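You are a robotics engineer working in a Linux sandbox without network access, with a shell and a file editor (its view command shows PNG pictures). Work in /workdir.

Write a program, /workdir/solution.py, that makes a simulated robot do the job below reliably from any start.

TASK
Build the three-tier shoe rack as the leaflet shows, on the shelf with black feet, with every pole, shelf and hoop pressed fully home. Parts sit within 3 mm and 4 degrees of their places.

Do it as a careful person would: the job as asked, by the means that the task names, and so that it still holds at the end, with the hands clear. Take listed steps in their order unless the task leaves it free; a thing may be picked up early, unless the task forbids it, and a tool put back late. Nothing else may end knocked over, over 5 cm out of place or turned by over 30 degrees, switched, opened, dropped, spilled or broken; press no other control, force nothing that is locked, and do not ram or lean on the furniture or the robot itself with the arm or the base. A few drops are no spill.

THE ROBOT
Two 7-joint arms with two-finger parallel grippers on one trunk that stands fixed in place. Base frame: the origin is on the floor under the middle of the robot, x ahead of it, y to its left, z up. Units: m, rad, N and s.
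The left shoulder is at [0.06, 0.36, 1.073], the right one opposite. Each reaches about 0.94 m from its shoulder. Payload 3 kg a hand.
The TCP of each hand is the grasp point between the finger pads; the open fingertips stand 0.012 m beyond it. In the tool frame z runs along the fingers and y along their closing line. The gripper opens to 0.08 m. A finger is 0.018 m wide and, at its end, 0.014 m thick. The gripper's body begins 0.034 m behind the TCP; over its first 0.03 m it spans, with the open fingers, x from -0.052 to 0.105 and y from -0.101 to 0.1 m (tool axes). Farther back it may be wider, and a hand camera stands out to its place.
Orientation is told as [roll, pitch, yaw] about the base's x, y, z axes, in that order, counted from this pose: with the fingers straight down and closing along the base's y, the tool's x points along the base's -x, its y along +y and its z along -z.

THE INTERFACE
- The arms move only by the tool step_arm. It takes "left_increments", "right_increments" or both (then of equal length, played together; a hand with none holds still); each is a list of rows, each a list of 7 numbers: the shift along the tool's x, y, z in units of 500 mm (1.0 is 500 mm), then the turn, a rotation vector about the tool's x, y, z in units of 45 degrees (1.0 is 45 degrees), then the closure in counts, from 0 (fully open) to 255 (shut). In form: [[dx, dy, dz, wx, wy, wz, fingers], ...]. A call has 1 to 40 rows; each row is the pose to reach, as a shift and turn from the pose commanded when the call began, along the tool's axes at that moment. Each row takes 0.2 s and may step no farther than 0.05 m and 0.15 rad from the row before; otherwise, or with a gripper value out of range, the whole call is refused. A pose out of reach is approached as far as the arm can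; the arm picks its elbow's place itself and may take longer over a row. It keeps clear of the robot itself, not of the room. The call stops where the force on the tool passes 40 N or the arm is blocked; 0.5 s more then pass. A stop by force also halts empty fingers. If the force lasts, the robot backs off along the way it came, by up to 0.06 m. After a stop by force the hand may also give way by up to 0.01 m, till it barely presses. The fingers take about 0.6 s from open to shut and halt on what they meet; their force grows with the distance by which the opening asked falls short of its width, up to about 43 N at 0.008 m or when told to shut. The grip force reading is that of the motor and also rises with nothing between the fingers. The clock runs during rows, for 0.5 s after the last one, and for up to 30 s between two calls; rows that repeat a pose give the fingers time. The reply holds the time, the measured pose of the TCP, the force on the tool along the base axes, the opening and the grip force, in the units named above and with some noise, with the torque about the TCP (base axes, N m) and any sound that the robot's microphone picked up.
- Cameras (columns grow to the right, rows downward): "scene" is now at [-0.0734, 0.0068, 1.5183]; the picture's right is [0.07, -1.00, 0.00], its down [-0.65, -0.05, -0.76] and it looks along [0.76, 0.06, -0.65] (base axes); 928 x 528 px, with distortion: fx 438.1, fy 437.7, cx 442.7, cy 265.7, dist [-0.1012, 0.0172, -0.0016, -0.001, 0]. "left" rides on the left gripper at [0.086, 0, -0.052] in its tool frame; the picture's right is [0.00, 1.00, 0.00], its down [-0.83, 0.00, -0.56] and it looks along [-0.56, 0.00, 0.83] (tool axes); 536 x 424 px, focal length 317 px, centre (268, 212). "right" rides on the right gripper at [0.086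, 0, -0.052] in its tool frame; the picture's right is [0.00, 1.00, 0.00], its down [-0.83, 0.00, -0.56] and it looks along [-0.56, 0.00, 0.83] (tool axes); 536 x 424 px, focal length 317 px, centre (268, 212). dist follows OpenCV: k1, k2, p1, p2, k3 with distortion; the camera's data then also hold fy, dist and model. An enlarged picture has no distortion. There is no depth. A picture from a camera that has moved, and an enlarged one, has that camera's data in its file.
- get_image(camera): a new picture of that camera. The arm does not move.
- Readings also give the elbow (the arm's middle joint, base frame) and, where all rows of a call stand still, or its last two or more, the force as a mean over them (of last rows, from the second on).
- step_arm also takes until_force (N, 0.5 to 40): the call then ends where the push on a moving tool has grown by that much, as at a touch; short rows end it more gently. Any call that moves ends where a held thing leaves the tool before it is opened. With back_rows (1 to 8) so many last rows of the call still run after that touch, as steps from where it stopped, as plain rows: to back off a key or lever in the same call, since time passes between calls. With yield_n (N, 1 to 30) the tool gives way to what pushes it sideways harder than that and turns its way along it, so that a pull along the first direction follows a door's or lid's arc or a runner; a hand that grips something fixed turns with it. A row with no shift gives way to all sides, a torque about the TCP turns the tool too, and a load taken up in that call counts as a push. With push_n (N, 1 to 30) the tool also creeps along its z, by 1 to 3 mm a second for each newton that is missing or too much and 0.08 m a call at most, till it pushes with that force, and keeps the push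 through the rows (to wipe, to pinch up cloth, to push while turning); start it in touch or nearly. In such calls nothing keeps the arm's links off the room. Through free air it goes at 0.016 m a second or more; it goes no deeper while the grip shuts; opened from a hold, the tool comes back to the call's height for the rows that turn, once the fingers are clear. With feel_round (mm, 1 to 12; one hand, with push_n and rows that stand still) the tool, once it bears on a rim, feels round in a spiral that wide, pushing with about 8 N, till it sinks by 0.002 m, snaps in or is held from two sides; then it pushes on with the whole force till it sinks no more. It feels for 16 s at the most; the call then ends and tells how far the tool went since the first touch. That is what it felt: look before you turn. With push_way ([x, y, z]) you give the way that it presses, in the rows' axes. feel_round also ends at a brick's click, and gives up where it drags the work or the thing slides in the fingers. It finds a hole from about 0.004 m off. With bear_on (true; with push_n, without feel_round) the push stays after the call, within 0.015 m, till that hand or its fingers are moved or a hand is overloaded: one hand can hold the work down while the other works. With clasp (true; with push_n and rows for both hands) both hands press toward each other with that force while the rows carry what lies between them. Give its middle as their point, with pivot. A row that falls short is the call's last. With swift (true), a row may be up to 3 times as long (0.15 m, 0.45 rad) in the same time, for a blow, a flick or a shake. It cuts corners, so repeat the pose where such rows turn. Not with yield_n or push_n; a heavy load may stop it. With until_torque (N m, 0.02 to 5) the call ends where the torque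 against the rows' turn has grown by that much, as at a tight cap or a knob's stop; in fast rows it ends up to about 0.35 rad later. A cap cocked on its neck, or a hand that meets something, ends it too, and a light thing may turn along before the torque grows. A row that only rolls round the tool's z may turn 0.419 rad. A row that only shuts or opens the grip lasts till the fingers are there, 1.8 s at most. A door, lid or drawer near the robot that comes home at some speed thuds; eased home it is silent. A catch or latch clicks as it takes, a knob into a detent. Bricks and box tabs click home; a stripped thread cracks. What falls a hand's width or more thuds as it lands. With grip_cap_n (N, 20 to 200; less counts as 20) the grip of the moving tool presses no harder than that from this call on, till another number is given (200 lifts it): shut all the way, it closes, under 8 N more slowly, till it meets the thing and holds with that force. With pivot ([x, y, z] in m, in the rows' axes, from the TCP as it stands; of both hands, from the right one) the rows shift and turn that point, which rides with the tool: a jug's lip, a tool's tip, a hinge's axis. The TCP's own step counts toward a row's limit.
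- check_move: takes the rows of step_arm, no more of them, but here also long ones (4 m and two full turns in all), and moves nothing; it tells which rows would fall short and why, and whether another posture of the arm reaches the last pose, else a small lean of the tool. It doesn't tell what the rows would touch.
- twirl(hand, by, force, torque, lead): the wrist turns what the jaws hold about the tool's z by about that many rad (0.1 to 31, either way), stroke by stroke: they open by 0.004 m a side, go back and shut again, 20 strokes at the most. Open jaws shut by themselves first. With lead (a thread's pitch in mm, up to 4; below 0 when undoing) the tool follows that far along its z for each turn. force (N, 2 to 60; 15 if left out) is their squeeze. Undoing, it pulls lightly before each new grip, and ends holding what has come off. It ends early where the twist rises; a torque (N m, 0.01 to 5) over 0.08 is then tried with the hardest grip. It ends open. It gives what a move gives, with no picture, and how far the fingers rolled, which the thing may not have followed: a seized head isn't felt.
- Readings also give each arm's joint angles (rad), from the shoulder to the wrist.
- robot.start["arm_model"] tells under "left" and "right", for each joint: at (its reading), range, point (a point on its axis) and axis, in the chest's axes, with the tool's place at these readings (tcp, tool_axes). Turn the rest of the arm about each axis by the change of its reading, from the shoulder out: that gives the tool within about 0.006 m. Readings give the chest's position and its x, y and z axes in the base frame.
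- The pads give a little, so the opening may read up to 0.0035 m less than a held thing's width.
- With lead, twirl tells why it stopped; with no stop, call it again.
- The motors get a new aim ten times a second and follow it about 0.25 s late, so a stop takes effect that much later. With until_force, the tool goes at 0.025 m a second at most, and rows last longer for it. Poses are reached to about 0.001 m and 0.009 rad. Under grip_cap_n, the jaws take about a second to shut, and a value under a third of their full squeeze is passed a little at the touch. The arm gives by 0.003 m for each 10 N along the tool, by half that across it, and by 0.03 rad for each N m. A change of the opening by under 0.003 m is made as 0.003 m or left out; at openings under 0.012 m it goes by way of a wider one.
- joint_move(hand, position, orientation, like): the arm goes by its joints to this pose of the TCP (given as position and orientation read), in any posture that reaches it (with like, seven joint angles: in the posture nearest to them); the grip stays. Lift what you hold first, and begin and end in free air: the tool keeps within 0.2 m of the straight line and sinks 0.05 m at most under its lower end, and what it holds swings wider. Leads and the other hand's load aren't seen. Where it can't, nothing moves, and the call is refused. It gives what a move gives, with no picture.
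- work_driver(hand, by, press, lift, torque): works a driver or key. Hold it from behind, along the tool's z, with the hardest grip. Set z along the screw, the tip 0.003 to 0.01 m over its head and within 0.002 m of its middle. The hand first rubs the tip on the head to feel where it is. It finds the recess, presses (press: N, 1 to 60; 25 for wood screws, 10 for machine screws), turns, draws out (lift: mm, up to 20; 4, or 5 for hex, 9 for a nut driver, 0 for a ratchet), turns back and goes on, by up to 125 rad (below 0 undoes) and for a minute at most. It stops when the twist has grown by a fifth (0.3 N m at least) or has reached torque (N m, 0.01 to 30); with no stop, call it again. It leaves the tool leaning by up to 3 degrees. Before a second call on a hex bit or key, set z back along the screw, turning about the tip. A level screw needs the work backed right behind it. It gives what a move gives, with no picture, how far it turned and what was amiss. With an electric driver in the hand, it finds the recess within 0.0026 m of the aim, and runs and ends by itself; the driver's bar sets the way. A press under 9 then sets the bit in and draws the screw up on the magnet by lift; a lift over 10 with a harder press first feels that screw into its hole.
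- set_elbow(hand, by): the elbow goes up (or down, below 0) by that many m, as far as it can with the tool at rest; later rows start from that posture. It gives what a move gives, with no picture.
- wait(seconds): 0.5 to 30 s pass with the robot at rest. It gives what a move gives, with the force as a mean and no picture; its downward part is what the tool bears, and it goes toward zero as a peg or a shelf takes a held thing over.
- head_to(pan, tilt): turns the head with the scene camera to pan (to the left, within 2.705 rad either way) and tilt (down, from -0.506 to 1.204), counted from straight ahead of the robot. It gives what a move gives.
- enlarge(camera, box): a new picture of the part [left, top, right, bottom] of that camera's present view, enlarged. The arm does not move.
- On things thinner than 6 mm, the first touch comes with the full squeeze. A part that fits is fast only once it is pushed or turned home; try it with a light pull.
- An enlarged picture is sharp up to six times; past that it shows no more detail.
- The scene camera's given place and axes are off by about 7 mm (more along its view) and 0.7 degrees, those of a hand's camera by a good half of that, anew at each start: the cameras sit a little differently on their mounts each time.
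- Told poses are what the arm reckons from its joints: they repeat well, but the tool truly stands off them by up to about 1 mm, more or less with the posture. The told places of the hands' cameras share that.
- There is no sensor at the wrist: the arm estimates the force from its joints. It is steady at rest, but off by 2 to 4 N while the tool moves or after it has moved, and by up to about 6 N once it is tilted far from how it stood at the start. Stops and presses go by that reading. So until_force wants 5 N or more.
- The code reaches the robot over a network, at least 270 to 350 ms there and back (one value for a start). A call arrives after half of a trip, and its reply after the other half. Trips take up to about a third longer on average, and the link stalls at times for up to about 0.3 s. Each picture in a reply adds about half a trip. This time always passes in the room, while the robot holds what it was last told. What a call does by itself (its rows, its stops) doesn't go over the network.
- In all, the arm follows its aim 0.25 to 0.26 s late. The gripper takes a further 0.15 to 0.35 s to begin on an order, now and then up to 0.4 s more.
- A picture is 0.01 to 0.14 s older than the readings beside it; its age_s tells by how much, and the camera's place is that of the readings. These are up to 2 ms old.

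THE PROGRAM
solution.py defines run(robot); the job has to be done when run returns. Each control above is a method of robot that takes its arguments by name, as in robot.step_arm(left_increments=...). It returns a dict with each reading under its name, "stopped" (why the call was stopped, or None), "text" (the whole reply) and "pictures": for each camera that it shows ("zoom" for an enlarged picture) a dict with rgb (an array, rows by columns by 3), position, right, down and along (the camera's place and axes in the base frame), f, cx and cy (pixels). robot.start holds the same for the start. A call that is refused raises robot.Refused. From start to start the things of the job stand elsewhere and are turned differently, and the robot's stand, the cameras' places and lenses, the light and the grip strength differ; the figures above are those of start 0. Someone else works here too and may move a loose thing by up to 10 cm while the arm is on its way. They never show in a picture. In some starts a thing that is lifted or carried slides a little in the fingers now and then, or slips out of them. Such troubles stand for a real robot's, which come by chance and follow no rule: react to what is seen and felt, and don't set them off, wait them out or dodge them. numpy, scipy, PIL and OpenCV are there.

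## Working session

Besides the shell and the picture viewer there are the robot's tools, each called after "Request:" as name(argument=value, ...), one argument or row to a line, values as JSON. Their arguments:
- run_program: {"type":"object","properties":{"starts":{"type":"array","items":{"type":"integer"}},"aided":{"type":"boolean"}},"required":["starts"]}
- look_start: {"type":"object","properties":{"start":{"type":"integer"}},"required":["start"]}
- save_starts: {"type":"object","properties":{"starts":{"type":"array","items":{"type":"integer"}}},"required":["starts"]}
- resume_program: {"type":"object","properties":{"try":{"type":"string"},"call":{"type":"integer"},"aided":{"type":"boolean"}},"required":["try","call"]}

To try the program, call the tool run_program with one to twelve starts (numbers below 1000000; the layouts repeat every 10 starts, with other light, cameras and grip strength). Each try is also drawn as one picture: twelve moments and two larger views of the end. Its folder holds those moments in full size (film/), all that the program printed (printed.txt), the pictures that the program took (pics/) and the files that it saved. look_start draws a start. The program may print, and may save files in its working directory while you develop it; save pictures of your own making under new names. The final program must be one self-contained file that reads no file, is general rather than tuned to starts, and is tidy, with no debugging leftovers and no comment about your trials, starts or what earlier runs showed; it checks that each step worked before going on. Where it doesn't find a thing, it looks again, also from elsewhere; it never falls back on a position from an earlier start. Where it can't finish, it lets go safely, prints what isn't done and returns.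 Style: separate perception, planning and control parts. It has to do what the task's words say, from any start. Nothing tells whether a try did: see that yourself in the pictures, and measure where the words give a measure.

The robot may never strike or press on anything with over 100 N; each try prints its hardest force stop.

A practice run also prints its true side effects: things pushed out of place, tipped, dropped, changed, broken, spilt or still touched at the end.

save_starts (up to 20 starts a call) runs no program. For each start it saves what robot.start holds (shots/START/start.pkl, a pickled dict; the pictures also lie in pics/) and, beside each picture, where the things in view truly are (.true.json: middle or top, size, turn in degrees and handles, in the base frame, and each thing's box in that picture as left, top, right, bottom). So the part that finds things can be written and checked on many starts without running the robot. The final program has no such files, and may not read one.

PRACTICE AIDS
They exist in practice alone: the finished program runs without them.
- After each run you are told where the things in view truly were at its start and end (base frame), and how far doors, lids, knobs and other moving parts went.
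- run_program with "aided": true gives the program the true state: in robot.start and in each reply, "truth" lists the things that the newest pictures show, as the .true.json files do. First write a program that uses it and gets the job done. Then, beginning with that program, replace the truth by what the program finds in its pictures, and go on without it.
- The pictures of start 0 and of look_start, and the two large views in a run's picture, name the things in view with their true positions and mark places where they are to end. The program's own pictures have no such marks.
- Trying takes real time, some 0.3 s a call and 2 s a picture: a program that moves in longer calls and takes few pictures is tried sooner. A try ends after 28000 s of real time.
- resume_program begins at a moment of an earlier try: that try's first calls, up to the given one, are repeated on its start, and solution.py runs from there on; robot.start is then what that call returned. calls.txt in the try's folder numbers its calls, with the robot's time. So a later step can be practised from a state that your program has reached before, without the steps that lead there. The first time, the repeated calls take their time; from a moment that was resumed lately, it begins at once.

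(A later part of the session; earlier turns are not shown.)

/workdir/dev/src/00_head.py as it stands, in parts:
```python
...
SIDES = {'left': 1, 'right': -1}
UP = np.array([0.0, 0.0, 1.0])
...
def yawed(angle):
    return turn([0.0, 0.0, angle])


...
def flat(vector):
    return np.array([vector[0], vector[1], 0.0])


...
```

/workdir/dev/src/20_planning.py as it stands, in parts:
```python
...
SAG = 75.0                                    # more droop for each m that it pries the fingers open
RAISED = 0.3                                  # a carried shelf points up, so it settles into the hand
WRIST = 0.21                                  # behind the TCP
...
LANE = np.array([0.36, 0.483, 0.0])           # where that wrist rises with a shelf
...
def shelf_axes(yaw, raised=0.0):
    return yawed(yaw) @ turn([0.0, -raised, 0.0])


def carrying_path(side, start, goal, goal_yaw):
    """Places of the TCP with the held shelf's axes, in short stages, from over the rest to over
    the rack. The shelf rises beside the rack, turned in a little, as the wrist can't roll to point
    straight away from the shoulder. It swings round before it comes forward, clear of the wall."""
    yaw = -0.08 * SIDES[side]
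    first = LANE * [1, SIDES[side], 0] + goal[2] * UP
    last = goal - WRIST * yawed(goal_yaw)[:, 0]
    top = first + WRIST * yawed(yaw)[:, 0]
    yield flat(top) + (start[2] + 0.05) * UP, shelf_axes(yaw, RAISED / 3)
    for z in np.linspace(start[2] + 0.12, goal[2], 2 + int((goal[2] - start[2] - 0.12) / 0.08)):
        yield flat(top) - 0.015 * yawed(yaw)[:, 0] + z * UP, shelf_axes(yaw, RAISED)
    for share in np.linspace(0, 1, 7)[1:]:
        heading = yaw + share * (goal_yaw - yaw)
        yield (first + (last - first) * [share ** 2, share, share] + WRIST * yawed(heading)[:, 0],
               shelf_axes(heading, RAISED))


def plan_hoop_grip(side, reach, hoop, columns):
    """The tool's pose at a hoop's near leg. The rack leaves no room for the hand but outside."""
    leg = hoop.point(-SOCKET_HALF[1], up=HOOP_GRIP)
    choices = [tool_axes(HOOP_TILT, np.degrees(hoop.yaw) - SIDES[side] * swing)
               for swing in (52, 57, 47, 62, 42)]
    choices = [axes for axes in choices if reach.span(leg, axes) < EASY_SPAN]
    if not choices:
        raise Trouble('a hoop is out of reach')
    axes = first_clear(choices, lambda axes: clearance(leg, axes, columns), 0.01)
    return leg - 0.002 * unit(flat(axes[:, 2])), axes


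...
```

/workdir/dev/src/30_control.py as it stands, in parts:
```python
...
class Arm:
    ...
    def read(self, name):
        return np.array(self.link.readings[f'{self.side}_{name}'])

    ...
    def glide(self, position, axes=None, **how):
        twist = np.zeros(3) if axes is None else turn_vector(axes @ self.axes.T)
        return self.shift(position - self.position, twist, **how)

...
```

```bash
cd /workdir/dev/src; cat 60_shelves.py 70_hoops.py
```

```text
class ShelfFitter:
    """Takes a spare shelf by its end and presses it onto the four poles. The free hand's camera
    watches from above; it sees poles and shelf alike, so its own errors cancel."""

    def __init__(self, shop, name):
        self.shop, self.name = shop, name
        self.shelf = shop.spare[name].facing([1, 0, 0])
        self.side, self.other = SIDES if self.shelf.middle[1] > 0 else reversed(SIDES)
        self.arm = shop.arms[self.side]
        self.tops = None                      # a shelf whose sockets lie at the poles' tops
        self.held = None                      # the held shelf, in the tool's axes
        self.gap = None                       # the fingers' opening that goes with it

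    def fit(self):
        self.draw_out()
        self.find_tops()
        self.take()
        self.carry()
        self.engage()
        self.let_go()
        self.press_home()

    def find_tops(self):
        shop = self.shop
        deck = shop.deck().facing([0, -SIDES[self.side], 0])
        guess = Shelf(deck.point(up=POLE_RISE), deck.axes)
        shop.park(self.side)
        shop.watch(self.other, guess.middle)
        sightings = shop.cameras.sight(self.other, guess, 'pole')
        if len(sightings) < 4:
            raise Trouble('the tops of the poles were not found')
        self.tops = fit_shelf(guess, sightings, LYING_LEVEL)
        note('tops', self.tops.middle - guess.middle, [(1e3 * (s.at_height(self.tops.middle[2]) - self.tops.sockets()[k])).round(1)[:2] for k, s in sightings.items()], [s.quality for s in sightings.values()])

    def locate(self):
        """Finds the spare shelf where it was last seen, or else anywhere on its side."""
        cameras = self.shop.cameras
        sightings = cameras.sight('scene', self.shelf, search=0.011)
        shelf = fit_shelf(self.shelf, sightings, ON_THE_BENCH)
        if len(sightings) < 3 or shelf.misfit() > 0.002:
            self.shop.park()
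            z = self.shelf.middle[2]
            shelves = [found for found in find_shelves(cameras.survey(z - 0.03, z), z)
                       if found.middle[1] * SIDES[self.side] > 0.2]
            if not shelves:
                raise Trouble(f'the {self.name} shelf was not found')
            shelf = shelves[0].facing([1, 0, 0])
        self.shelf = self.shop.spare[self.name] = shelf
        note('locate', self.shelf.middle, self.shelf.axes[:, 0], len(sightings), self.shelf.misfit())

    def draw_out(self):
        """Slides the shelf along its length till its end stands out over the bench's edge."""
        shop, arm = self.shop, self.arm
        for _ in range(3):
            self.locate()
            short = plan_shelf_grip(self.side, self.shelf)[0][0] - PALM - shop.bench_edge
            if short < -0.006:
                return
            arm.jaws(0.048)
            spot = self.shelf.point(-0.06, up=FINGERTIP)
            shop.come_over(arm, spot + 0.015 * UP, tool_axes(20))
            if arm.glide(spot - 0.015 * UP, pace=0.003, touch=6):
                raise Trouble('shelf not felt')
            arm.shift(-0.0035 * UP)
            way = -(short + 0.012) * self.shelf.axes[:, 0]
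            arm.shift(way * 1.08, pace=0.005, touch=15)
            drawn = arm.position
            arm.shift(0.01 * UP)
            shop.park(self.side)
            self.shelf = Shelf(self.shelf.middle + flat(drawn - spot), self.shelf.axes)
        raise Trouble('the shelf would not slide')

    def take(self):
        arm = self.arm
        grip, axes = plan_shelf_grip(self.side, self.shelf)
        before = grip - 0.06 * axes[:, 2]
        arm.jaws(0.046)
        arm.swing(before + 0.08 * UP, axes, LEVEL_HAND)
        arm.go(before, axes, within=0.001)
        beyond = min(0.006, self.shop.bench_edge + PALM - 0.003 - grip[0])
        arm.glide(grip + beyond * axes[:, 2], pace=0.006, touch=10)
        self.held = Shelf(arm.local(self.shelf.middle), arm.axes.T @ self.shelf.axes)
        self.held.middle[2] = SHELF_HALF[0] - PALM
        arm.jaws(0)
        note('shelf gap', arm.gap, self.held.middle)
        if not 0.003 < arm.gap < 0.014:
            raise Trouble('no shelf in hand')
        arm.shift(0.012 * UP, pace=0.004)
        arm.shift(0.05 * UP, -DROOP * self.shelf.axes[:, 1], pace=0.006)
        self.remember(self.drooped(DROOP))

    def in_hand(self):
        return Shelf(self.arm.world(self.held.middle), self.arm.axes @ self.held.axes)

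    def remember(self, shelf):
        self.held = Shelf(self.arm.local(shelf.middle), self.arm.axes.T @ shelf.axes)
        self.gap = self.arm.gap

    def drooped(self, angle):
        shelf = self.in_hand()
        return shelf.moved(np.append(np.zeros(3), angle * shelf.axes[:, 1]), self.arm.position)

    def check_grip(self):
        """A shelf that sags in the fingers pries them open, which tells by about how much."""
        if self.arm.gap < 0.003:
            raise Slipped(f'the {self.name} shelf slipped out of the hand')
        pried = self.arm.gap - self.gap
        if abs(pried) > 0.001:
            note('PRIED', pried)
            self.remember(self.drooped(np.clip(SAG * pried, -0.35, 0.35)))

    def tool_pose(self, shelf):
        """The tool's pose that brings the held shelf to that pose."""
        axes = shelf.axes @ self.held.axes.T
        return shelf.middle - axes @ self.held.middle, axes

    def hovering(self, gap, lean=0.0):
        """The shelf with the spigots of its free end `gap` over their poles, the others higher."""
        axes = turn(lean * self.tops.axes[:, 1]) @ self.tops.axes
        free_end = self.tops.point(SOCKET_HALF[0], up=gap)
        return Shelf(free_end - axes @ [SOCKET_HALF[0], 0, -SKIRT - SPIGOT], axes)

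    def look(self, search=0.008):
        """Measures the held shelf; gives each spigot's tip relative to its pole's top."""
        self.check_grip()
        for droop, search in ((0, search), (0, 0.04), (0.12, 0.04), (-0.12, 0.04), (0.24, 0.04)):
            guess = self.drooped(droop)
            sightings = self.shop.cameras.sight(self.other, guess, search=search)
            shelf = fit_shelf(guess, sightings, IN_THE_HAND, self.arm.position)
            if len(sightings) >= 3 and shelf.misfit() < 0.001:
                break
        else:
            raise Trouble(f'the {self.name} shelf was not seen in the hand')
        self.remember(shelf)
        offsets = shelf.sockets(-SKIRT - SPIGOT) - self.tops.sockets()
        note('look', len(sightings), shelf.misfit(), 'off', (offsets * 1e3).round(1).tolist(), 'vs guess', ((shelf.sockets() - guess.sockets()) * 1e3).round(1)[[0, 2]].tolist(), 'droop', self.held.axes[1, 0])
        return offsets

    def carry(self):
        arm = self.arm
        goal, _ = self.tool_pose(self.hovering(0.11))
        for position, axes in carrying_path(self.side, arm.position, goal, self.tops.yaw):
            arm.glide(position, axes @ self.held.axes.T, pace=0.02, spin=0.04)
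            self.check_grip()
        arm.glide(*self.tool_pose(self.hovering(0.085, -0.06)), pace=0.01, spin=0.04)

    def engage(self):
        arm = self.arm
        self.look(0.04)
        for gap in (0.025, 0.008):
            arm.glide(*self.tool_pose(self.hovering(gap, 0.025)), pace=0.006, spin=0.015)
            offsets = self.look()
        for _ in range(4):
            miss = flat(offsets[2:].mean(0))
            if length(miss) < 0.0006:
                break
            arm.shift(-miss)
            offsets = self.look()
        arm.shift(-(offsets[2:, 2].mean() + 0.006) * UP, pace=0.002)
        offsets = self.look()
        for _ in range(4):
            miss = flat(offsets[:2].mean(0))
            if length(miss) < 0.0006:
                break
            arm.shift(-miss)
            offsets = self.look()
        arm.shift(-(offsets[:2, 2].mean() + 0.012) * UP, pace=0.0015, touch=9)
        offsets = self.look()

    def let_go(self):
        arm = self.arm
        arm.jaws(0.046)
        arm.shift(-0.06 * arm.axes[:, 2], pace=0.012)
        self.shelf = self.hovering(-0.011)
        self.shop.tiers, self.shop.poles = self.shop.tiers + 1, {}
        del self.shop.spare[self.name]
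        self.shop.park(self.side)
        self.inspect()

    def inspect(self):
        sightings = self.shop.cameras.sight(self.other, self.shelf, search=0.015)
        self.shelf = fit_shelf(self.shelf, sightings, IN_THE_HAND)
        offsets = self.shelf.sockets(-SKIRT) - self.tops.sockets()
        note('inspect', len(sightings), self.shelf.misfit(), (offsets * 1e3).round(1).tolist())
        return offsets

    def press_home(self):
        shop = self.shop
        for side in (self.side, self.other):
            shop.park(*(other for other in SIDES if other != side))
            for corner in self.shelf.sockets():
                if corner[1] * SIDES[side] > shop.base.middle[1] * SIDES[side]:
                    spot = flat(corner) + 0.022 * unit(flat(self.shelf.middle - corner)) + shop.deck().middle[2] * UP
                    shop.press_on(side, spot)
        shop.park(self.other)
        shop.watch(self.other, self.tops.middle)
        self.inspect()
        shop.park()




class HoopFitter:
    """Takes a hoop by its near leg and presses it into one end of the top shelf. Both hands'
    cameras measure it against the sockets, from opposite sides."""

    def __init__(self, shop, side):
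        self.shop, self.side = shop, side
        self.other = next(other for other in SIDES if other != side)
        self.arm = shop.arms[side]
        self.hoop = self.sockets = None
        self.mounts = {}                      # of the cameras, as anchored on these sockets
        self.held = None                      # the held hoop, in the tool's axes

    def fit(self):
        self.find_sockets()
        self.locate()
        self.take()
        self.carry()
        self.engage()
        self.press_home()

    def find_sockets(self):
        shop = self.shop
        deck = shop.deck()
        shop.park(self.side)
        shop.watch(self.other, deck.point(0.05 * SIDES[self.side], up=-0.03))
        sightings = shop.cameras.sight(self.other, deck)
        deck = fit_shelf(deck, sightings, ON_THE_BENCH)
        note('deck', deck.middle, deck.axes[:, 0], len(sightings), deck.misfit())
        self.sockets = deck.sockets()[[shop.corner(self.side, far) for far in (False, True)]]
        self.columns = [Column.of_pole(top) for top in deck.sockets()]

    def locate(self):
        shop, arm = self.shop, self.arm
        guess = shop.loose_hoops[self.side]
        axes = tool_axes(35, -52 * SIDES[self.side])
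        arm.jaws(0.036)
        arm.swing(guess.point(-0.235, 0.11 * SIDES[self.side], 0.3), axes)
        arm.go(guess.point(-0.14, 0.085 * SIDES[self.side], 0.17), axes)
        self.hoop = find_hoop(shop.cameras.whole(self.side), guess, 0.1)
        if not self.hoop:
            raise Trouble('hoop not found')

    def take(self):
        arm = self.arm
        grip, axes = plan_hoop_grip(self.side, arm.reach, self.hoop, self.columns)
        note('hoop grip', grip, axes[:, 2], clearance(grip, axes, self.columns))
        arm.go(grip - 0.07 * axes[:, 2], axes, within=0.001)
        self.hoop = find_hoop(self.shop.cameras.whole(self.side), self.hoop, 0.012)
        if not self.hoop:
            raise Trouble('hoop not found')
        grip, axes = plan_hoop_grip(self.side, arm.reach, self.hoop, self.columns)
        arm.go(grip - 0.04 * axes[:, 2], axes, within=0.001)
        if not arm.glide(grip, pace=0.005, touch=8):
            raise Trouble('touched on the way to the hoop')
        arm.jaws(0)
        if not 0.012 < arm.gap < 0.019:
            raise Trouble('no hoop in hand')
        self.remember(self.hoop)
        arm.shift(0.028 * UP, pace=0.004, touch=12)

    def in_hand(self):
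        return Hoop(self.arm.world(self.held.middle), self.arm.axes @ self.held.axes)

    def remember(self, hoop):
        self.held = Hoop(self.arm.local(hoop.middle), self.arm.axes.T @ hoop.axes)

    def hovering(self, gap):
        along = unit(self.sockets[1] - self.sockets[0])
        return Hoop(self.sockets.mean(0) + gap * UP, np.column_stack([along, np.cross(UP, along), UP]))

    def tool_pose(self, hoop):
        axes = hoop.axes @ self.held.axes.T
        return hoop.middle - axes @ self.held.middle, axes

    def carry(self):
        arm = self.arm
        goal = self.hovering(0.05)
        outward = SIDES[self.side] * goal.axes[:, 1]
        position, axes = self.tool_pose(goal)
        lane = position + 0.087 * outward
        arm.shift(max((lane - arm.position) @ outward, 0) * outward - 0.02 * goal.axes[:, 0], pace=0.01)
        arm.glide(lane, axes, pace=0.02)
        arm.glide(*self.tool_pose(self.hovering(0.04)), pace=0.015)

    def look(self):
        """Measures the held hoop; gives each tip relative to its socket."""
        cameras, guess, floor = self.shop.cameras, self.in_hand(), self.sockets[0, 2]
        views = [cameras.whole(self.side),
                 cameras.close_up(self.other, [*self.sockets, *(guess.tips() + HOOP_HEIGHT * UP)], 0.02)]
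        for camera, view in zip((self.side, self.other), views):
            view.remount(self.mounts.get(camera, view.mount))
            sighted = [(fit_ring(view, socket, 'socket', 0.016), socket) for socket in self.sockets]
            note('   anchor', [seen and seen.quality for seen, _ in sighted])
            sighted = [pair for pair in sighted if pair[0]]
            if sighted and guess.middle[2] > floor + 0.025:
                anchor(view, *zip(*sighted))
                self.mounts[camera] = view.mount
        hoop, share = fit_hoop(guess, views, floor)
        offsets = hoop.tips() - self.sockets
        note('look', share, (offsets * 1e3).round(1).tolist(), (turn_vector(hoop.axes) * 1e3).round(1))
        if share < 0.3:
            raise Trouble('held hoop not seen')
        self.remember(hoop)
        return offsets

    def engage(self):
        arm = self.arm
        self.look()
        for _ in range(4):
            arm.glide(*self.tool_pose(self.hovering(0.014)), pace=0.005, spin=0.03)
            offsets = self.look()
            if length(offsets[0, :2] - offsets[1, :2]) < 0.001 and abs(offsets[0, 2] - offsets[1, 2]) < 0.002:
                break
        for gap, pace in ((0.004, 0.002), (-0.014, 0.0012)):
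            arm.glide(arm.position + self.hovering(gap).middle - self.in_hand().middle, pace=pace, touch=9)
        self.look()

    def press_home(self):
        shop, arm = self.shop, self.arm
        note('press', arm.press(25), self.in_hand().tips() - self.sockets)
        self.look()
        arm.jaws(0.036)
        arm.shift(-0.07 * arm.axes[:, 2], pace=0.012)
        shop.park(self.other)
        home = self.hovering(-SPIGOT)
        shop.hoops.append(home)
        for way in (1, -1):
            shop.press_on(self.side, home.point(way * (SOCKET_HALF[1] - HOOP_BEND), up=HOOP_HEIGHT + HOOP_TUBE))
        shop.park()
```

```bash
cd /workdir/dev; cat m1.py debug.py build.sh l.sh off.py k8.py k7.py
```

```text
def lean_pictures(shop, tiers, loose=False):
    for side in SIDES:
        arm = shop.arms[side]; arm.jaws(0.08)
        for tier in tiers:
            axes = tool_axes(55, -42 * SIDES[side])
            eye = np.array([0.42, 0.36 * SIDES[side], shop.base.middle[2] + 0.116 + tier * 0.192])
            arm.swing(eye - axes @ CAMERA, axes)
            feet = shop.base.sockets(tier * 0.192)
            groups = [np.array([t for t in shop.loose_poles if t[1] * s > 0]) - 0.16 * UP for s in (-1, 1)] if loose else [feet[list(e)] for e in ENDS]
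            for g in groups: shop.cameras.close_up(side, [*g, *(g + 0.172 * UP)], 0.025)
        arm.park()

def run(robot):
    shop = Workshop(Spy(robot))
    try:
        shop.get_ready(); save(shop, 'ready')
        lean_pictures(shop, [0], True)
        fit_poles(shop); save(shop, 'poles1')
        ShelfFitter(shop, 'grid').fit(); save(shop, 'shelf1')
        fit_poles(shop); save(shop, 'poles2')
        ShelfFitter(shop, 'wood-topped').fit(); save(shop, 'shelf2')
        for side in SIDES: HoopFitter(shop, side).fit(); save(shop, 'hoop' + side)
        lean_pictures(shop, [1, 0]); save(shop, 'end')
        shop.link.picture('scene')
    except Exception as e:
        note('FAILED', traceback.format_exc()[-600:]); print('FAILED', _N[0], repr(e))
        for c in ('scene', 'left', 'right'): shop.link.picture(c)
    note('END', {k: np.round(v[-1], 4).tolist() for k, v in _TRUE.items()})

# ======== development only ========
import pickle, base64, zlib, time as _time, traceback
np.set_printoptions(precision=4, suppress=True, linewidth=250)
_LOG = open('log.txt', 'w'); _N = [0]
def _f(x):
    if isinstance(x, (float, np.floating)): return f'{x:.4f}'
    if isinstance(x, (tuple, list)): return '(' + ' '.join(_f(y) for y in x) + ')'
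    return str(x)
def note(*a): print('#', _N[0], *map(_f, a), file=_LOG, flush=True)
_call = Link.call
def _logged(self, name, **k):
    _N[0] += 1
    try: s = _call(self, name, **k)
    except Exception as e:
        print(_N[0], name, 'EXC', e, {a: b for a, b in k.items() if 'incr' not in a}, file=_LOG, flush=True); raise
    r = self.readings; h = k.get('hand') or ('left' if 'left_increments' in k else 'right')
    extra = {a: b for a, b in r.items() if not a.startswith(('left_', 'right_', 'chest', 'head', 'left joints', 'right joints', 'stopped', 'hardest', 'stops so')) and a not in ('text', 'pictures', 'time_s', 'truth')}
    print(_N[0], name[:5], h[0], r['time_s'], r[h + '_position'], r[h + '_orientation'], 'F', r[h + '_force'], 'M', r[h + '_moment'], 'g', r[h + '_finger_gap'], r[h + '_grasp_force'], 'q', np.round(r[h + '_joint angles'], 2).tolist(), ('STOP ' + s[:110]) if s else '', str(extra)[:200] if extra else '', file=_LOG, flush=True)
    return s
Link.call = _logged
def _counted(fn):
    def g(self, *a, **k):
        _N[0] += 1
        return fn(self, *a, **k)
    return g
Link.picture = _counted(Link.picture); Link.enlarged = _counted(Link.enlarged)
_fit_mount = fit_mount
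def fit_mount(*a, **k):
    m, p, e = _fit_mount(*a, **k); note('mount', m, 'n', len(e), 'miss mm', (e * 1e3).round(1), 'pts', p[:3].round(4).tolist()); return m, p, e
_plan_pole = plan_pole
def plan_pole(side, reach, top, socket, columns):
    a, b = _plan_pole(side, reach, top, socket, columns); note('plan', side, top, socket, 'tilt', np.degrees(np.arccos(-a[2, 2])), 'cam', a[:, 0], 'room', clearance(top - POLE_GRIP * UP, a, columns)); return a, b
def _plain(x):
    if isinstance(x, Part): return (type(x).__name__, x.middle, x.axes)
    if isinstance(x, list): return [_plain(v) for v in x]
    if isinstance(x, dict): return {k: _plain(v) for k, v in x.items()}
    return x
def _unplain(x):
    if isinstance(x, tuple) and len(x) == 3 and isinstance(x[0], str) and x[0] in ('Shelf', 'Hoop'): return globals()[x[0]](x[1], x[2])
    if isinstance(x, list): return [_unplain(v) for v in x]
    if isinstance(x, dict): return {k: _unplain(v) for k, v in x.items()}
    return x
def save(shop, name):
    st = _START[0] or shop.link.robot.start
    start = {k: v for k, v in st.items() if k not in ('truth', 'text')}
    strip = lambda p: {k: (np.zeros(v.shape, np.uint8) if k == 'rgb' else v) for k, v in p.items()}
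    start['pictures'] = {c: strip(p) for c, p in st['pictures'].items()}
    d = dict(start=start, n=_N[0], shop={k: _plain(v) for k, v in vars(shop).items() if k not in ('link', 'arms', 'cameras')}, mounts=shop.cameras.mounts, lens=strip(shop.cameras.lenses['scene']), arms={s: (a.closure, a.parked) for s, a in shop.arms.items()})
    open(f'state_{name}.txt', 'w').write(base64.b64encode(zlib.compress(pickle.dumps(d))).decode()); note('SAVED', name, 'real', round(_time.time() - _T0))
_START = [None]; _T0 = _time.time()
def restore(robot, text):
    d = pickle.loads(zlib.decompress(base64.b64decode(text))); _START[0] = d['start']; _N[0] = d['n']
    class Fake: start = d['start']
    shop = Workshop(Fake); shop.link.robot = robot; shop.link.readings = robot.start
    vars(shop).update({k: _unplain(v) for k, v in d['shop'].items()}); shop.cameras.mounts = d['mounts']; shop.cameras.lenses['scene'] = d['lens']
    for s, a in shop.arms.items(): a.closure, a.parked = d['arms'][s]
    if 'left_position' not in robot.start or 'arm_model' not in robot.start: shop.link.call('wait', seconds=0.5)
    return shop

_TRUE = {}
def _truth(reply):
    things = reply.get('truth') or []
    if isinstance(things, dict): things = things.get('things', [])
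    for t in things:
        if 'centre' not in t: continue
        c = np.array(t['centre']); known = _TRUE.setdefault(t['name'], [])
        state = np.r_[c, t.get('yaw', 0) * 0.0005 * ('pole' not in t['name']), t.get('tilt', 0) * 0.0005]
        if not known or min(np.abs(state - k).max() for k in known) > 0.0015:
            if _N[0] > 0: print('T', _N[0], t['name'], t['centre'], t.get('yaw'), t.get('tilt'), file=_LOG, flush=True)
            known.append(state)
class Spy:
    def __init__(self, robot): self._r = robot; self.start = robot.start; self.Refused = robot.Refused; _truth(robot.start)
    def __getattr__(self, name):
        def f(**k):
            r = getattr(self._r, name)(**k); _truth(r); return r
        return f
#!/bin/bash
# build.sh                      -> final solution.py (notes stripped)
# build.sh main.py [state.txt]  -> development build
cd /workdir
if [ -z "$1" ]; then cat dev/src/*.py | grep -v '^ *note(' > solution.py
else cat dev/src/*.py dev/debug.py > solution.py; [ -n "$2" ] && echo "STATE='$(cat $2)'" >> solution.py; cat $1 >> solution.py; fi
python -m py_compile solution.py && rm -rf __pycache__
#!/bin/bash
# l.sh [from-pattern] : notes and events of the last run;  l.sh -a from to : all lines
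R=${R:-$(ls -d /workdir/runs/*|tail -1)}; echo $R
if [ "$1" = -a ]; then awk -v a=$2 -v b=$3 '{n=($1=="#")?$2:$1} n>=a&&n<=b' $R/log.txt | grep -v "tip score" | sed -e 's/step_ //' -e 's/STOP stopped in/STOP/' -e 's/, /,/g' | cut -c1-${W:-200}
else grep -E "^#|STOP|EXC|\{" $R/log.txt | grep -v -E "tip score| mount |changed by as much[^{]*$" | awk -v a=${1:-0} '{n=($1=="#")?$2:$1} n>=a' | sed -e 's/ \[.*\] g \([0-9. ]*\) q \[.*\] / g \1 /' -e "s/STOP stopped in row [0-9]* .*changed by as much[^{]*/touch /" -e "s/, /,/g" | cut -c1-${W:-260}; fi
import sys,glob,json,time; sys.path.insert(0,'/workdir/dev'); import cam
for f in sorted(glob.glob('/workdir/dev/src/[0-2]*.py')): exec(compile(open(f).read(),f,'exec'))
np.set_printoptions(precision=4,suppress=True,linewidth=200)
def V(f,mount=np.zeros(6)): return View(cam.load(f),mount)

import re
def note(*a): print(*a)
def mounts(run):
    m=[np.array([float(x) for x in re.search(r'\[(.*?)\]',l).group(1).split()]) for l in open(f'/workdir/runs/{run}/log.txt') if ' mount ' in l]
    return {'l':m[-4],'r':m[-2],'s':m[-1]}
exec(open('/workdir/dev/k7.py').read().split("L=[")[0])
for name,c,yaw,top in (('grid',(.76,.417),4,.951),('grid',(.79,.433),-2,.951),('wood',(.8,.489),3,1.143),('wood',(.8,.513),0,1.143),('wood',(.8,.51),-2,1.143)):
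  for extra in (0,0.3):
    sh=Shelf(np.array([.8,c[1],.805]),yawed(np.radians(yaw))); g,ax=plan_shelf_grip('left',sh)
    held=(turn(-(DROOP+extra)*sh.axes[:,1])@ax).T@sh.axes; off=(g-sh.middle)@sh.axes[:,1]
    goal=np.array([.765+off,.1835,top+.036+.11]); q=np.array([-.55,.55,.18,2.55,2.7,1.6,-1.6]); rows=[]
    for p,a in carrying_path('left',g+.062*UP,goal,-np.pi/2):
        R=a@held.T; q=ik(p,R,.2,q); rows.append(np.r_[q,K.fk(q)[2][5]])
    rows=np.array(rows); print(name,yaw,extra,'q5',rows[:,4].round(2),'q4',rows[:,3].max().round(2),'wy',rows[:,8].round(3))
exec(open('/workdir/dev/off.py').read())
import pickle
src=open('/workdir/dev/lib.py').read(); exec(src[src.index('class Kin'):src.index('class Bot')])
s=pickle.load(open('/workdir/shots/4/start.pkl','rb')); K=Kin(s,'left')
rc=Reach(s['arm_model']['left'],np.array(s['chest position']))
def ik(p,R,q3,q0):
    def r(q):
        x,Rx,P,A=K.fk(q); return np.r_[p-x,0.3*turn_vector(R@Rx.T),0.02*(q[2]-q3)]
    return least_squares(r,q0).x
def cloud(q):
    x,R,P,A=K.fk(q); W=P[5]; a6=-A[5]; f=-A[4]; g=np.cross(a6,f)
    c=circle_points(np.linspace(0,6.283,24)); ring=c[:,:1]*f+c[:,1:]*g; ring2=c[:,:1]*a6+c[:,1:]*g
    pts=[W+d*a6+0.05*ring for d in (-.05,0,.04,.08,.113)]+[W-d*f+a6*(.113-.03-.25*d)+0.03*ring2 for d in (.04,.08,.12,.16)]+[W-d*f+0.06*ring2 for d in (.2,.26)]
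    return np.vstack(pts), x+HAND_POINTS@R.T
def dist(pts,deck):
    d=min(Column.of_pole(t+0.384*UP).distance(pts) for t in deck.sockets())
    for z in (0,.192,.384):
        l=(pts-deck.middle-(z-.01)*UP)@deck.axes; o=np.abs(l)-[.2525,.1,.01]
        d=min(d,(np.linalg.norm(np.maximum(o,0),axis=1)+np.minimum(o.max(1),0)).min())
    return d
L=[((.791,-.029,-3),(.93,.272,0),(.972,-.333,3)),((.765,-.035,0),(.932,.262,-1),(.968,-.337,-2)),((.75,-.043,0),(.953,.264,1),(.955,-.34,0)),((.762,-.034,-2),(.929,.263,0),(.953,-.329,0)),((.765,-.035,0),(.955,.27,0),(.955,-.34,0)),((.79,-.025,0),(.93,.26,0),(.98,-.33,0))]
if __name__=='__main__':
  for t,sw in ((35,55),(39,60),(43,55),(43,60),(46,55),(50,50)):
    out=''
    for (x,y,a),*hs in L:
        for (hx,hy,ha),sg in zip(hs,(1,-1)):
            deck=Shelf(np.array([x,y*sg,.779]),yawed(np.radians(90+a*sg))); ha*=sg
            leg=np.array([hx,hy*sg,.805])-.088*yawed(np.radians(ha))[:,0]; R=tool_axes(t,ha-sw)
            ds=[[dist(c,deck) for c in cloud(ik(leg,R,q3,np.array([-.2,1,.4,1.4,.4,.45,-1.35])))] for q3 in (.2,.39,.55)]
            out+=' %3.0f/%2.0f%s'%(min(d[0] for d in ds)*1e3,ds[0][1]*1e3,'!' if rc.span(leg,R)>EASY_SPAN else ' ')
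    R=tool_axes(t,-sw); tip=(np.array([.176,0,-.053])@R-CAMERA); print(t,sw,out,'u far tip',round(317*tip[1]/(tip@[-.56,0,.83])))
```

```bash
cd /workdir && python - <<'E'
import re
p='dev/src/20_planning.py'; s=open(p).read()
a=s.index('def carrying_path'); b=s.index('def plan_hoop_grip')
s=s[:a]+'''def carrying_path(side, start, goal, goal_yaw):
    """Places of the TCP with the held shelf's yaw and pitch, in short stages, from over the rest to
    over the rack. The shelf rises beside the rack, turned in a little, as the wrist can't roll to
    point straight away from the shoulder. It swings round before it comes forward, off the wall."""
    yaw = -0.08 * SIDES[side]
    first = LANE * [1, SIDES[side], 0] + goal[2] * UP
    last = goal - WRIST * yawed(goal_yaw)[:, 0]
    top = first + WRIST * yawed(yaw)[:, 0]
    yield flat(top) + (start[2] + 0.05) * UP, yaw, RAISED / 3
    for z in np.linspace(start[2] + 0.12, goal[2], 2 + int((goal[2] - start[2] - 0.12) / 0.08)):
        yield flat(top) - 0.015 * yawed(yaw)[:, 0] + z * UP, yaw, RAISED
    for share in np.linspace(0, 1, 7)[1:]:
        heading = yaw + share * (goal_yaw - yaw)
        wrist = first + (last - first) * [share ** 2, share, share]
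        yield wrist + WRIST * yawed(heading)[:, 0], heading, RAISED


'''+s[b:]
open(p,'w').write(s)
p='dev/src/60_shelves.py'; s=open(p).read()
s=s.replace('''        for position, axes in carrying_path(self.side, arm.position, goal, self.tops.yaw):
            arm.glide(position, axes @ self.held.axes.T, pace=0.02, spin=0.04)
''','''        lifted = self.gap
        for position, yaw, raised in carrying_path(self.side, arm.position, goal, self.tops.yaw):
            axes = shelf_axes(yaw, max(raised - SAG * (self.gap - lifted), 0.03))
            arm.glide(position, axes @ self.held.axes.T, pace=0.02, spin=0.04)
''')
open(p,'w').write(s)
E
dev/build.sh dev/m1.py; tail -5 runs/038_start6/log.txt | cut -c1-200
```

```text
401 step_ r 709.1 [0.6432, -0.317, 1.228] [1.683, -0.002, -0.787] F [2.4, -0.7, -1.3] M [-0.69, 0.91, 0.0] g 0.0119 38.5 q [-0.38, -0.19, 0.21, 2.33, 2.06, 1.15, -0.7]  
402 step_ r 711.9 [0.6428, -0.3666, 1.2275] [1.676, 0.007, -1.183] F [2.5, 1.0, -0.6] M [-0.35, 1.11, -0.11] g 0.0119 39.0 q [-0.38, -0.28, 0.25, 2.38, 2.42, 0.84, -0.89]  
403 step_ r 714.7 [0.6436, -0.3168, 1.2281] [1.676, 0.0, -0.792] F [1.8, -0.9, -1.6] M [-0.72, 0.97, -0.06] g 0.0117 39.3 q [-0.36, -0.19, 0.2, 2.33, 2.06, 1.14, -0.7]  
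404 step_ r 717.8 [0.6436, -0.3676, 1.2273] [1.679, 0.0, -1.18] F [2.5, 1.0, 0.1] M [-0.37, 1.31, -0.08] g 0.0117 38.7 q [-0.37, -0.28, 0.24, 2.38, 2.42, 0.84, -0.9]  
405 step_ r 720.6 [0.6435, -0.3172, 1.2278] [1.677, 0.0, -0.792] F [2.3, 0.0, -1.1] M [-0.54, 0.85, -0.08] g 0.0117 39.5 q [-0.35, -0.19, 0.19, 2.33, 2.06, 1.14, -0.7]  
```

Request:
run_program(
  starts=[1,2,3,7,8,9,10,11],
  aided=true,
)

```text
start 1: the program ran to its end; ended at 63 s after 38 calls; force stops 0; side effects: none; picture: runs/039_start1/film.png
truly, at the start (base frame, m): footed shelf middle [0.765, -0.035, 0.76], turned -90.0 degrees; grid shelf middle [0.855, 0.427, 0.787], turned 0.0 degrees; wood-topped shelf middle [0.795, -0.51, 0.788], turned 2.0 degrees; copper pole middle [0.607, 0.271, 0.834], turned -91.0 degrees; copper pole middle [0.662, 0.27, 0.834], turned -91.0 degrees; copper pole middle [0.717, 0.268, 0.834], turned -91.0 degrees; copper pole middle [0.772, 0.267, 0.834], turned -91.0 degrees; copper pole middle [0.643, -0.328, 0.834], turned -92.0 degrees; copper pole middle [0.698, -0.33, 0.834], turned -92.0 degrees; copper pole middle [0.753, -0.331, 0.834], turned -92.0 degrees; copper pole middle [0.808, -0.333, 0.834], turned -92.0 degrees; copper hoop middle [0.932, 0.262, 0.802], turned -91.0 degrees; copper hoop middle [0.968, -0.337, 0.802], turned -92.0 degrees; drying block middle [0.812, 0.266, 0.754], turned -91.0 degrees
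truly, at the end (base frame, m): footed shelf middle [0.765, -0.035, 0.76], turned -90.0 degrees; grid shelf middle [0.855, 0.427, 0.787], turned 0.0 degrees; wood-topped shelf middle [0.795, -0.51, 0.788], turned 2.0 degrees; copper pole middle [0.607, 0.271, 0.834], turned -91.0 degrees; copper pole middle [0.662, 0.27, 0.834], turned -91.0 degrees; copper pole middle [0.717, 0.268, 0.834], turned -91.0 degrees; copper pole middle [0.772, 0.267, 0.834], turned -91.0 degrees; copper pole middle [0.643, -0.328, 0.834], turned -92.0 degrees; copper pole middle [0.698, -0.33, 0.834], turned -92.0 degrees; copper pole middle [0.753, -0.331, 0.834], turned -92.0 degrees; copper pole middle [0.808, -0.333, 0.834], turned -92.0 degrees; copper hoop middle [0.932, 0.262, 0.802], turned -91.0 degrees; copper hoop middle [0.968, -0.337, 0.802], turned -92.0 degrees
FAILED 35 Blocked('the right arm was stopped')

start 2: the program ran to its end; ended at 62 s after 36 calls; force stops 0; side effects: none; picture: runs/039_start2/film.png
truly, at the start (base frame, m): footed shelf middle [0.75, -0.043, 0.76], turned -90.0 degrees; grid shelf middle [0.866, 0.423, 0.787], turned 1.0 degrees; wood-topped shelf middle [0.808, -0.489, 0.788], turned -3.0 degrees; copper pole middle [0.628, 0.261, 0.834], turned -89.0 degrees; copper pole middle [0.683, 0.261, 0.834], turned -89.0 degrees; copper pole middle [0.738, 0.262, 0.834], turned -89.0 degrees; copper pole middle [0.793, 0.263, 0.834], turned -89.0 degrees; copper pole middle [0.63, -0.34, 0.834], turned -90.0 degrees; copper pole middle [0.685, -0.34, 0.834], turned -90.0 degrees; copper pole middle [0.74, -0.34, 0.834], turned -90.0 degrees; copper pole middle [0.795, -0.34, 0.834], turned -90.0 degrees; copper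 hoop middle [0.953, 0.264, 0.802], turned -89.0 degrees; copper hoop middle [0.955, -0.34, 0.802], turned -90.0 degrees
truly, at the end (base frame, m): footed shelf middle [0.75, -0.043, 0.76], turned -90.0 degrees; grid shelf middle [0.866, 0.423, 0.787], turned 1.0 degrees; wood-topped shelf middle [0.808, -0.489, 0.788], turned -3.0 degrees; copper pole middle [0.628, 0.261, 0.834], turned -89.0 degrees; copper pole middle [0.683, 0.261, 0.834], turned -89.0 degrees; copper pole middle [0.738, 0.262, 0.834], turned -89.0 degrees; copper pole middle [0.793, 0.263, 0.834], turned -89.0 degrees; copper pole middle [0.63, -0.34, 0.834], turned -90.0 degrees; copper pole middle [0.685, -0.34, 0.834], turned -90.0 degrees; copper pole middle [0.74, -0.34, 0.834], turned -90.0 degrees; copper pole middle [0.795, -0.34, 0.834], turned -90.0 degrees; copper hoop middle [0.953, 0.264, 0.802], turned -89.0 degrees; copper hoop middle [0.955, -0.34, 0.802], turned -90.0 degrees
FAILED 33 Blocked('the right arm was stopped')

start 3: the program ran to its end; ended at 67 s after 38 calls; force stops 0; side effects: none; picture: runs/039_start3/film.png
truly, at the start (base frame, m): footed shelf middle [0.762, -0.034, 0.76], turned -92.0 degrees; grid shelf middle [0.819, 0.417, 0.787], turned 4.0 degrees; wood-topped shelf middle [0.841, -0.494, 0.788], turned 1.0 degrees; copper pole middle [0.604, 0.265, 0.834], turned -90.0 degrees; copper pole middle [0.659, 0.264, 0.834], turned -90.0 degrees; copper pole middle [0.714, 0.264, 0.834], turned -90.0 degrees; copper pole middle [0.769, 0.264, 0.834], turned -90.0 degrees; copper pole middle [0.628, -0.328, 0.834], turned -90.0 degrees; copper pole middle [0.683, -0.329, 0.834], turned -90.0 degrees; copper pole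 middle [0.738, -0.329, 0.834], turned -90.0 degrees; copper pole middle [0.793, -0.329, 0.834], turned -90.0 degrees; copper hoop middle [0.929, 0.263, 0.802], turned -90.0 degrees; copper hoop middle [0.953, -0.329, 0.802], turned -90.0 degrees; drying block middle [0.833, -0.329, 0.754], turned -90.0 degrees
truly, at the end (base frame, m): footed shelf middle [0.762, -0.034, 0.76], turned -92.0 degrees; grid shelf middle [0.819, 0.417, 0.787], turned 4.0 degrees; wood-topped shelf middle [0.841, -0.494, 0.788], turned 1.0 degrees; copper pole middle [0.604, 0.265, 0.834], turned -90.0 degrees; copper pole middle [0.659, 0.264, 0.834], turned -90.0 degrees; copper pole middle [0.714, 0.264, 0.834], turned -90.0 degrees; copper pole middle [0.769, 0.264, 0.834], turned -90.0 degrees; copper pole middle [0.628, -0.328, 0.834], turned -90.0 degrees; copper pole middle [0.683, -0.329, 0.834], turned -90.0 degrees; copper pole middle [0.738, -0.329, 0.834], turned -90.0 degrees; copper pole middle [0.793, -0.329, 0.834], turned -90.0 degrees; copper hoop middle [0.929, 0.263, 0.802], turned -90.0 degrees; copper hoop middle [0.953, -0.329, 0.802], turned -90.0 degrees
FAILED 35 Blocked('the right arm was stopped')

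start 7: the program ran to its end; ended at 70 s after 38 calls; force stops 0; side effects: none; picture: runs/039_start7/film.png
truly, at the start (base frame, m): footed shelf middle [0.765, -0.035, 0.76], turned -90.0 degrees; grid shelf middle [0.85, 0.422, 0.787], turned 0.0 degrees; wood-topped shelf middle [0.85, -0.492, 0.788], turned 0.0 degrees; copper pole middle [0.63, 0.27, 0.834], turned -90.0 degrees; copper pole middle [0.685, 0.27, 0.834], turned -90.0 degrees; copper pole middle [0.74, 0.27, 0.834], turned -90.0 degrees; copper pole middle [0.795, 0.27, 0.834], turned -90.0 degrees; copper pole middle [0.63, -0.34, 0.834], turned -90.0 degrees; copper pole middle [0.685, -0.34, 0.834], turned -90.0 degrees; copper pole middle [0.74, -0.34, 0.834], turned -90.0 degrees; copper pole middle [0.795, -0.34, 0.834], turned -90.0 degrees; copper hoop middle [0.955, 0.27, 0.802], turned -90.0 degrees; copper hoop middle [0.955, -0.34, 0.802], turned -90.0 degrees; drying block middle [0.835, -0.34, 0.754], turned -90.0 degrees; drying rest middle [0.85, -0.492, 0.762], turned -90.0 degrees
truly, at the end (base frame, m): footed shelf middle [0.765, -0.035, 0.76], turned -90.0 degrees; grid shelf middle [0.85, 0.422, 0.787], turned 0.0 degrees; wood-topped shelf middle [0.85, -0.492, 0.788], turned 0.0 degrees; copper pole middle [0.63, 0.27, 0.834], turned -90.0 degrees; copper pole middle [0.685, 0.27, 0.834], turned -90.0 degrees; copper pole middle [0.74, 0.27, 0.834], turned -90.0 degrees; copper pole middle [0.795, 0.27, 0.834], turned -90.0 degrees; copper pole middle [0.63, -0.34, 0.834], turned -90.0 degrees; copper pole middle [0.685, -0.34, 0.834], turned -90.0 degrees; copper pole middle [0.74, -0.34, 0.834], turned -90.0 degrees; copper pole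 middle [0.795, -0.34, 0.834], turned -90.0 degrees; copper hoop middle [0.955, 0.27, 0.802], turned -90.0 degrees; copper hoop middle [0.955, -0.34, 0.802], turned -90.0 degrees
FAILED 35 Blocked('the right arm was stopped')

start 8: the program ran to its end; ended at 67 s after 38 calls; force stops 0; side effects: none; picture: runs/039_start8/film.png
truly, at the start (base frame, m): footed shelf middle [0.765, -0.035, 0.76], turned -90.0 degrees; grid shelf middle [0.85, 0.422, 0.787], turned 0.0 degrees; wood-topped shelf middle [0.85, -0.492, 0.788], turned 0.0 degrees; copper pole middle [0.63, 0.27, 0.834], turned -90.0 degrees; copper pole middle [0.685, 0.27, 0.834], turned -90.0 degrees; copper pole middle [0.74, 0.27, 0.834], turned -90.0 degrees; copper pole middle [0.795, 0.27, 0.834], turned -90.0 degrees; copper pole middle [0.63, -0.34, 0.834], turned -90.0 degrees; copper pole middle [0.685, -0.34, 0.834], turned -90.0 degrees; copper pole middle [0.74, -0.34, 0.834], turned -90.0 degrees; copper pole middle [0.795, -0.34, 0.834], turned -90.0 degrees; copper hoop middle [0.955, 0.27, 0.802], turned -90.0 degrees; copper hoop middle [0.955, -0.34, 0.802], turned -90.0 degrees; drying block middle [0.835, 0.27, 0.754], turned -90.0 degrees; drying block middle [0.835, -0.34, 0.754], turned -90.0 degrees; drying rest middle [0.85, 0.422, 0.762], turned -90.0 degrees
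truly, at the end (base frame, m): footed shelf middle [0.765, -0.035, 0.76], turned -90.0 degrees; grid shelf middle [0.85, 0.422, 0.787], turned 0.0 degrees; wood-topped shelf middle [0.85, -0.492, 0.788], turned 0.0 degrees; copper pole middle [0.63, 0.27, 0.834], turned -90.0 degrees; copper pole middle [0.685, 0.27, 0.834], turned -90.0 degrees; copper pole middle [0.74, 0.27, 0.834], turned -90.0 degrees; copper pole middle [0.795, 0.27, 0.834], turned -90.0 degrees; copper pole middle [0.63, -0.34, 0.834], turned -90.0 degrees; copper pole middle [0.685, -0.34, 0.834], turned -90.0 degrees; copper pole middle [0.74, -0.34, 0.834], turned -90.0 degrees; copper pole middle [0.795, -0.34, 0.834], turned -90.0 degrees; copper hoop middle [0.955, 0.27, 0.802], turned -90.0 degrees; copper hoop middle [0.955, -0.34, 0.802], turned -90.0 degrees
FAILED 35 Blocked('the right arm was stopped')

start 9: the program ran to its end; ended at 66 s after 36 calls; force stops 0; side effects: none; picture: runs/039_start9/film.png
truly, at the start (base frame, m): footed shelf middle [0.765, -0.035, 0.76], turned -90.0 degrees; grid shelf middle [0.85, 0.422, 0.787], turned 0.0 degrees; wood-topped shelf middle [0.85, -0.492, 0.788], turned 0.0 degrees; copper pole middle [0.63, 0.27, 0.834], turned -90.0 degrees; copper pole middle [0.685, 0.27, 0.834], turned -90.0 degrees; copper pole middle [0.74, 0.27, 0.834], turned -90.0 degrees; copper pole middle [0.795, 0.27, 0.834], turned -90.0 degrees; copper pole middle [0.63, -0.34, 0.834], turned -90.0 degrees; copper pole middle [0.685, -0.34, 0.834], turned -90.0 degrees; copper pole middle [0.74, -0.34, 0.834], turned -90.0 degrees; copper pole middle [0.795, -0.34, 0.834], turned -90.0 degrees; copper hoop middle [0.955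, 0.27, 0.802], turned -90.0 degrees; copper hoop middle [0.955, -0.34, 0.802], turned -90.0 degrees; drying block middle [0.835, 0.27, 0.754], turned -90.0 degrees; drying block middle [0.835, -0.34, 0.754], turned -90.0 degrees
truly, at the end (base frame, m): footed shelf middle [0.765, -0.035, 0.76], turned -90.0 degrees; grid shelf middle [0.85, 0.422, 0.787], turned 0.0 degrees; wood-topped shelf middle [0.85, -0.492, 0.788], turned 0.0 degrees; copper pole middle [0.63, 0.27, 0.834], turned -90.0 degrees; copper pole middle [0.685, 0.27, 0.834], turned -90.0 degrees; copper pole middle [0.74, 0.27, 0.834], turned -90.0 degrees; copper pole middle [0.795, 0.27, 0.834], turned -90.0 degrees; copper pole middle [0.63, -0.34, 0.834], turned -90.0 degrees; copper pole middle [0.685, -0.34, 0.834], turned -90.0 degrees; copper pole middle [0.74, -0.34, 0.834], turned -90.0 degrees; copper pole middle [0.795, -0.34, 0.834], turned -90.0 degrees; copper hoop middle [0.955, 0.27, 0.802], turned -90.0 degrees; copper hoop middle [0.955, -0.34, 0.802], turned -90.0 degrees
FAILED 33 Blocked('the right arm was stopped')

start 10: the program ran to its end; ended at 67 s after 36 calls; force stops 0; side effects: none; picture: runs/039_start10/film.png
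truly, at the start (base frame, m): footed shelf middle [0.791, -0.029, 0.76], turned -93.0 degrees; grid shelf middle [0.827, 0.433, 0.787], turned -2.0 degrees; wood-topped shelf middle [0.844, -0.513, 0.788], turned 0.0 degrees; copper pole middle [0.605, 0.271, 0.834], turned -90.0 degrees; copper pole middle [0.66, 0.271, 0.834], turned -90.0 degrees; copper pole middle [0.715, 0.271, 0.834], turned -90.0 degrees; copper pole middle [0.77, 0.272, 0.834], turned -90.0 degrees; copper pole middle [0.647, -0.353, 0.834], turned -87.0 degrees; copper pole middle [0.702, -0.35, 0.834], turned -87.0 degrees; copper pole middle [0.757, -0.346, 0.834], turned -87.0 degrees; copper pole middle [0.812, -0.343, 0.834], turned -87.0 degrees; copper hoop middle [0.93, 0.272, 0.802], turned -90.0 degrees; copper hoop middle [0.972, -0.333, 0.802], turned -87.0 degrees; drying block middle [0.81, 0.272, 0.754], turned -90.0 degrees; drying rest middle [0.827, 0.433, 0.762], turned -92.0 degrees; drying block middle [0.852, -0.34, 0.754], turned -87.0 degrees
truly, at the end (base frame, m): footed shelf middle [0.791, -0.029, 0.76], turned -93.0 degrees; grid shelf middle [0.827, 0.433, 0.787], turned -2.0 degrees; wood-topped shelf middle [0.844, -0.513, 0.788], turned 0.0 degrees; copper pole middle [0.605, 0.271, 0.834], turned -90.0 degrees; copper pole middle [0.66, 0.271, 0.834], turned -90.0 degrees; copper pole middle [0.715, 0.271, 0.834], turned -90.0 degrees; copper pole middle [0.77, 0.272, 0.834], turned -90.0 degrees; copper pole middle [0.647, -0.353, 0.834], turned -87.0 degrees; copper pole middle [0.702, -0.35, 0.834], turned -87.0 degrees; copper pole middle [0.757, -0.346, 0.834], turned -87.0 degrees; copper pole middle [0.812, -0.343, 0.834], turned -87.0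 degrees; copper hoop middle [0.93, 0.272, 0.802], turned -90.0 degrees; copper hoop middle [0.972, -0.333, 0.802], turned -87.0 degrees
FAILED 33 Blocked('the right arm was stopped')

start 11: the program ran to its end; ended at 110 s after 64 calls; force stops 0; side effects: none; picture: runs/039_start11/film.png
truly, at the start (base frame, m): footed shelf middle [0.765, -0.035, 0.76], turned -90.0 degrees; grid shelf middle [0.855, 0.427, 0.787], turned 0.0 degrees; wood-topped shelf middle [0.795, -0.51, 0.788], turned 2.0 degrees; copper pole middle [0.607, 0.271, 0.834], turned -91.0 degrees; copper pole middle [0.662, 0.27, 0.834], turned -91.0 degrees; copper pole middle [0.717, 0.268, 0.834], turned -91.0 degrees; copper pole middle [0.772, 0.267, 0.834], turned -91.0 degrees; copper pole middle [0.643, -0.328, 0.834], turned -92.0 degrees; copper pole middle [0.698, -0.33, 0.834], turned -92.0 degrees; copper pole middle [0.753, -0.331, 0.834], turned -92.0 degrees; copper pole middle [0.808, -0.333, 0.834], turned -92.0 degrees; copper hoop middle [0.932, 0.262, 0.802], turned -91.0 degrees; copper hoop middle [0.968, -0.337, 0.802], turned -92.0 degrees; drying block middle [0.848, -0.334, 0.754], turned -92.0 degrees; drying rest middle [0.795, -0.51, 0.762], turned -88.0 degrees
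truly, at the end (base frame, m): footed shelf middle [0.765, -0.035, 0.76], turned -90.0 degrees; grid shelf middle [0.855, 0.427, 0.787], turned 0.0 degrees; wood-topped shelf middle [0.795, -0.51, 0.788], turned 2.0 degrees; copper pole middle [0.607, 0.271, 0.834], turned -91.0 degrees; copper pole middle [0.662, 0.27, 0.834], turned -91.0 degrees; copper pole middle [0.717, 0.268, 0.834], turned -91.0 degrees; copper pole middle [0.772, 0.267, 0.834], turned -91.0 degrees; copper pole middle [0.643, -0.328, 0.834], turned -92.0 degrees; copper pole middle [0.698, -0.33, 0.834], turned -92.0 degrees; copper pole middle [0.753, -0.331, 0.834], turned -92.0 degrees; copper pole middle [0.808, -0.333, 0.834], turned -92.0 degrees; copper hoop middle [0.932, 0.262, 0.802], turned -91.0 degrees; copper hoop middle [0.968, -0.337, 0.802], turned -92.0 degrees
FAILED 61 Blocked('the right arm was stopped')
```

```bash
cd /workdir; for s in 1 11; do grep -h -E "STOP" runs/039_start$s/log.txt | cut -c1-420; done; tail -12 runs/039_start1/log.txt | cut -c1-250 | head -8; ls runs/039_start1/pics | tail -8
```

```text
35 joint r 61.6 [0.4997, -0.4219, 1.2303] [0.146, -1.119, 0.517] F [-1.3, 0.1, -1.1] M [0.22, -0.33, 0.07] g 0.08 0.1 q [0.56, -0.95, -0.74, 2.64, 0.42, 0.49, -1.1] STOP stopped (right hand): the arm was blocked (forearm on something outside); the commanded pose is now the measur {'the right forearm leant on something, up to 72 N': ''}
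61 joint r 108.2 [0.4988, -0.4218, 1.2343] [0.148, -1.12, 0.518] F [0.6, -0.7, 0.3] M [-0.07, -0.15, 0.48] g 0.0801 0.0 q [0.56, -0.96, -0.74, 2.63, 0.42, 0.5, -1.09] STOP stopped (right hand): the arm was blocked (forearm on something outside); the commanded pose is now the measur {'the right forearm leant on something, up to 86 N': ''}
# 35 FAILED Traceback (most recent call last):
  File "solution.py", line 1675, in run
    lean_pictures(shop, [0], True)
    ~~~~~~~~~~~~~^^^^^^^^^^^^^^^^^
  File "solution.py", line 1665, in lean_pictures
    arm.swing(eye - axes @ CAMERA, axes)
    ~~~~~~~~~^^^^^^^^^^^^^^^^^^^^^^^^^^^
  File "solution.py", line 859, in swing
040_zoom.json
040_zoom.png
044_scene.json
044_scene.png
045_left.json
045_left.png
046_right.json
046_right.png
```

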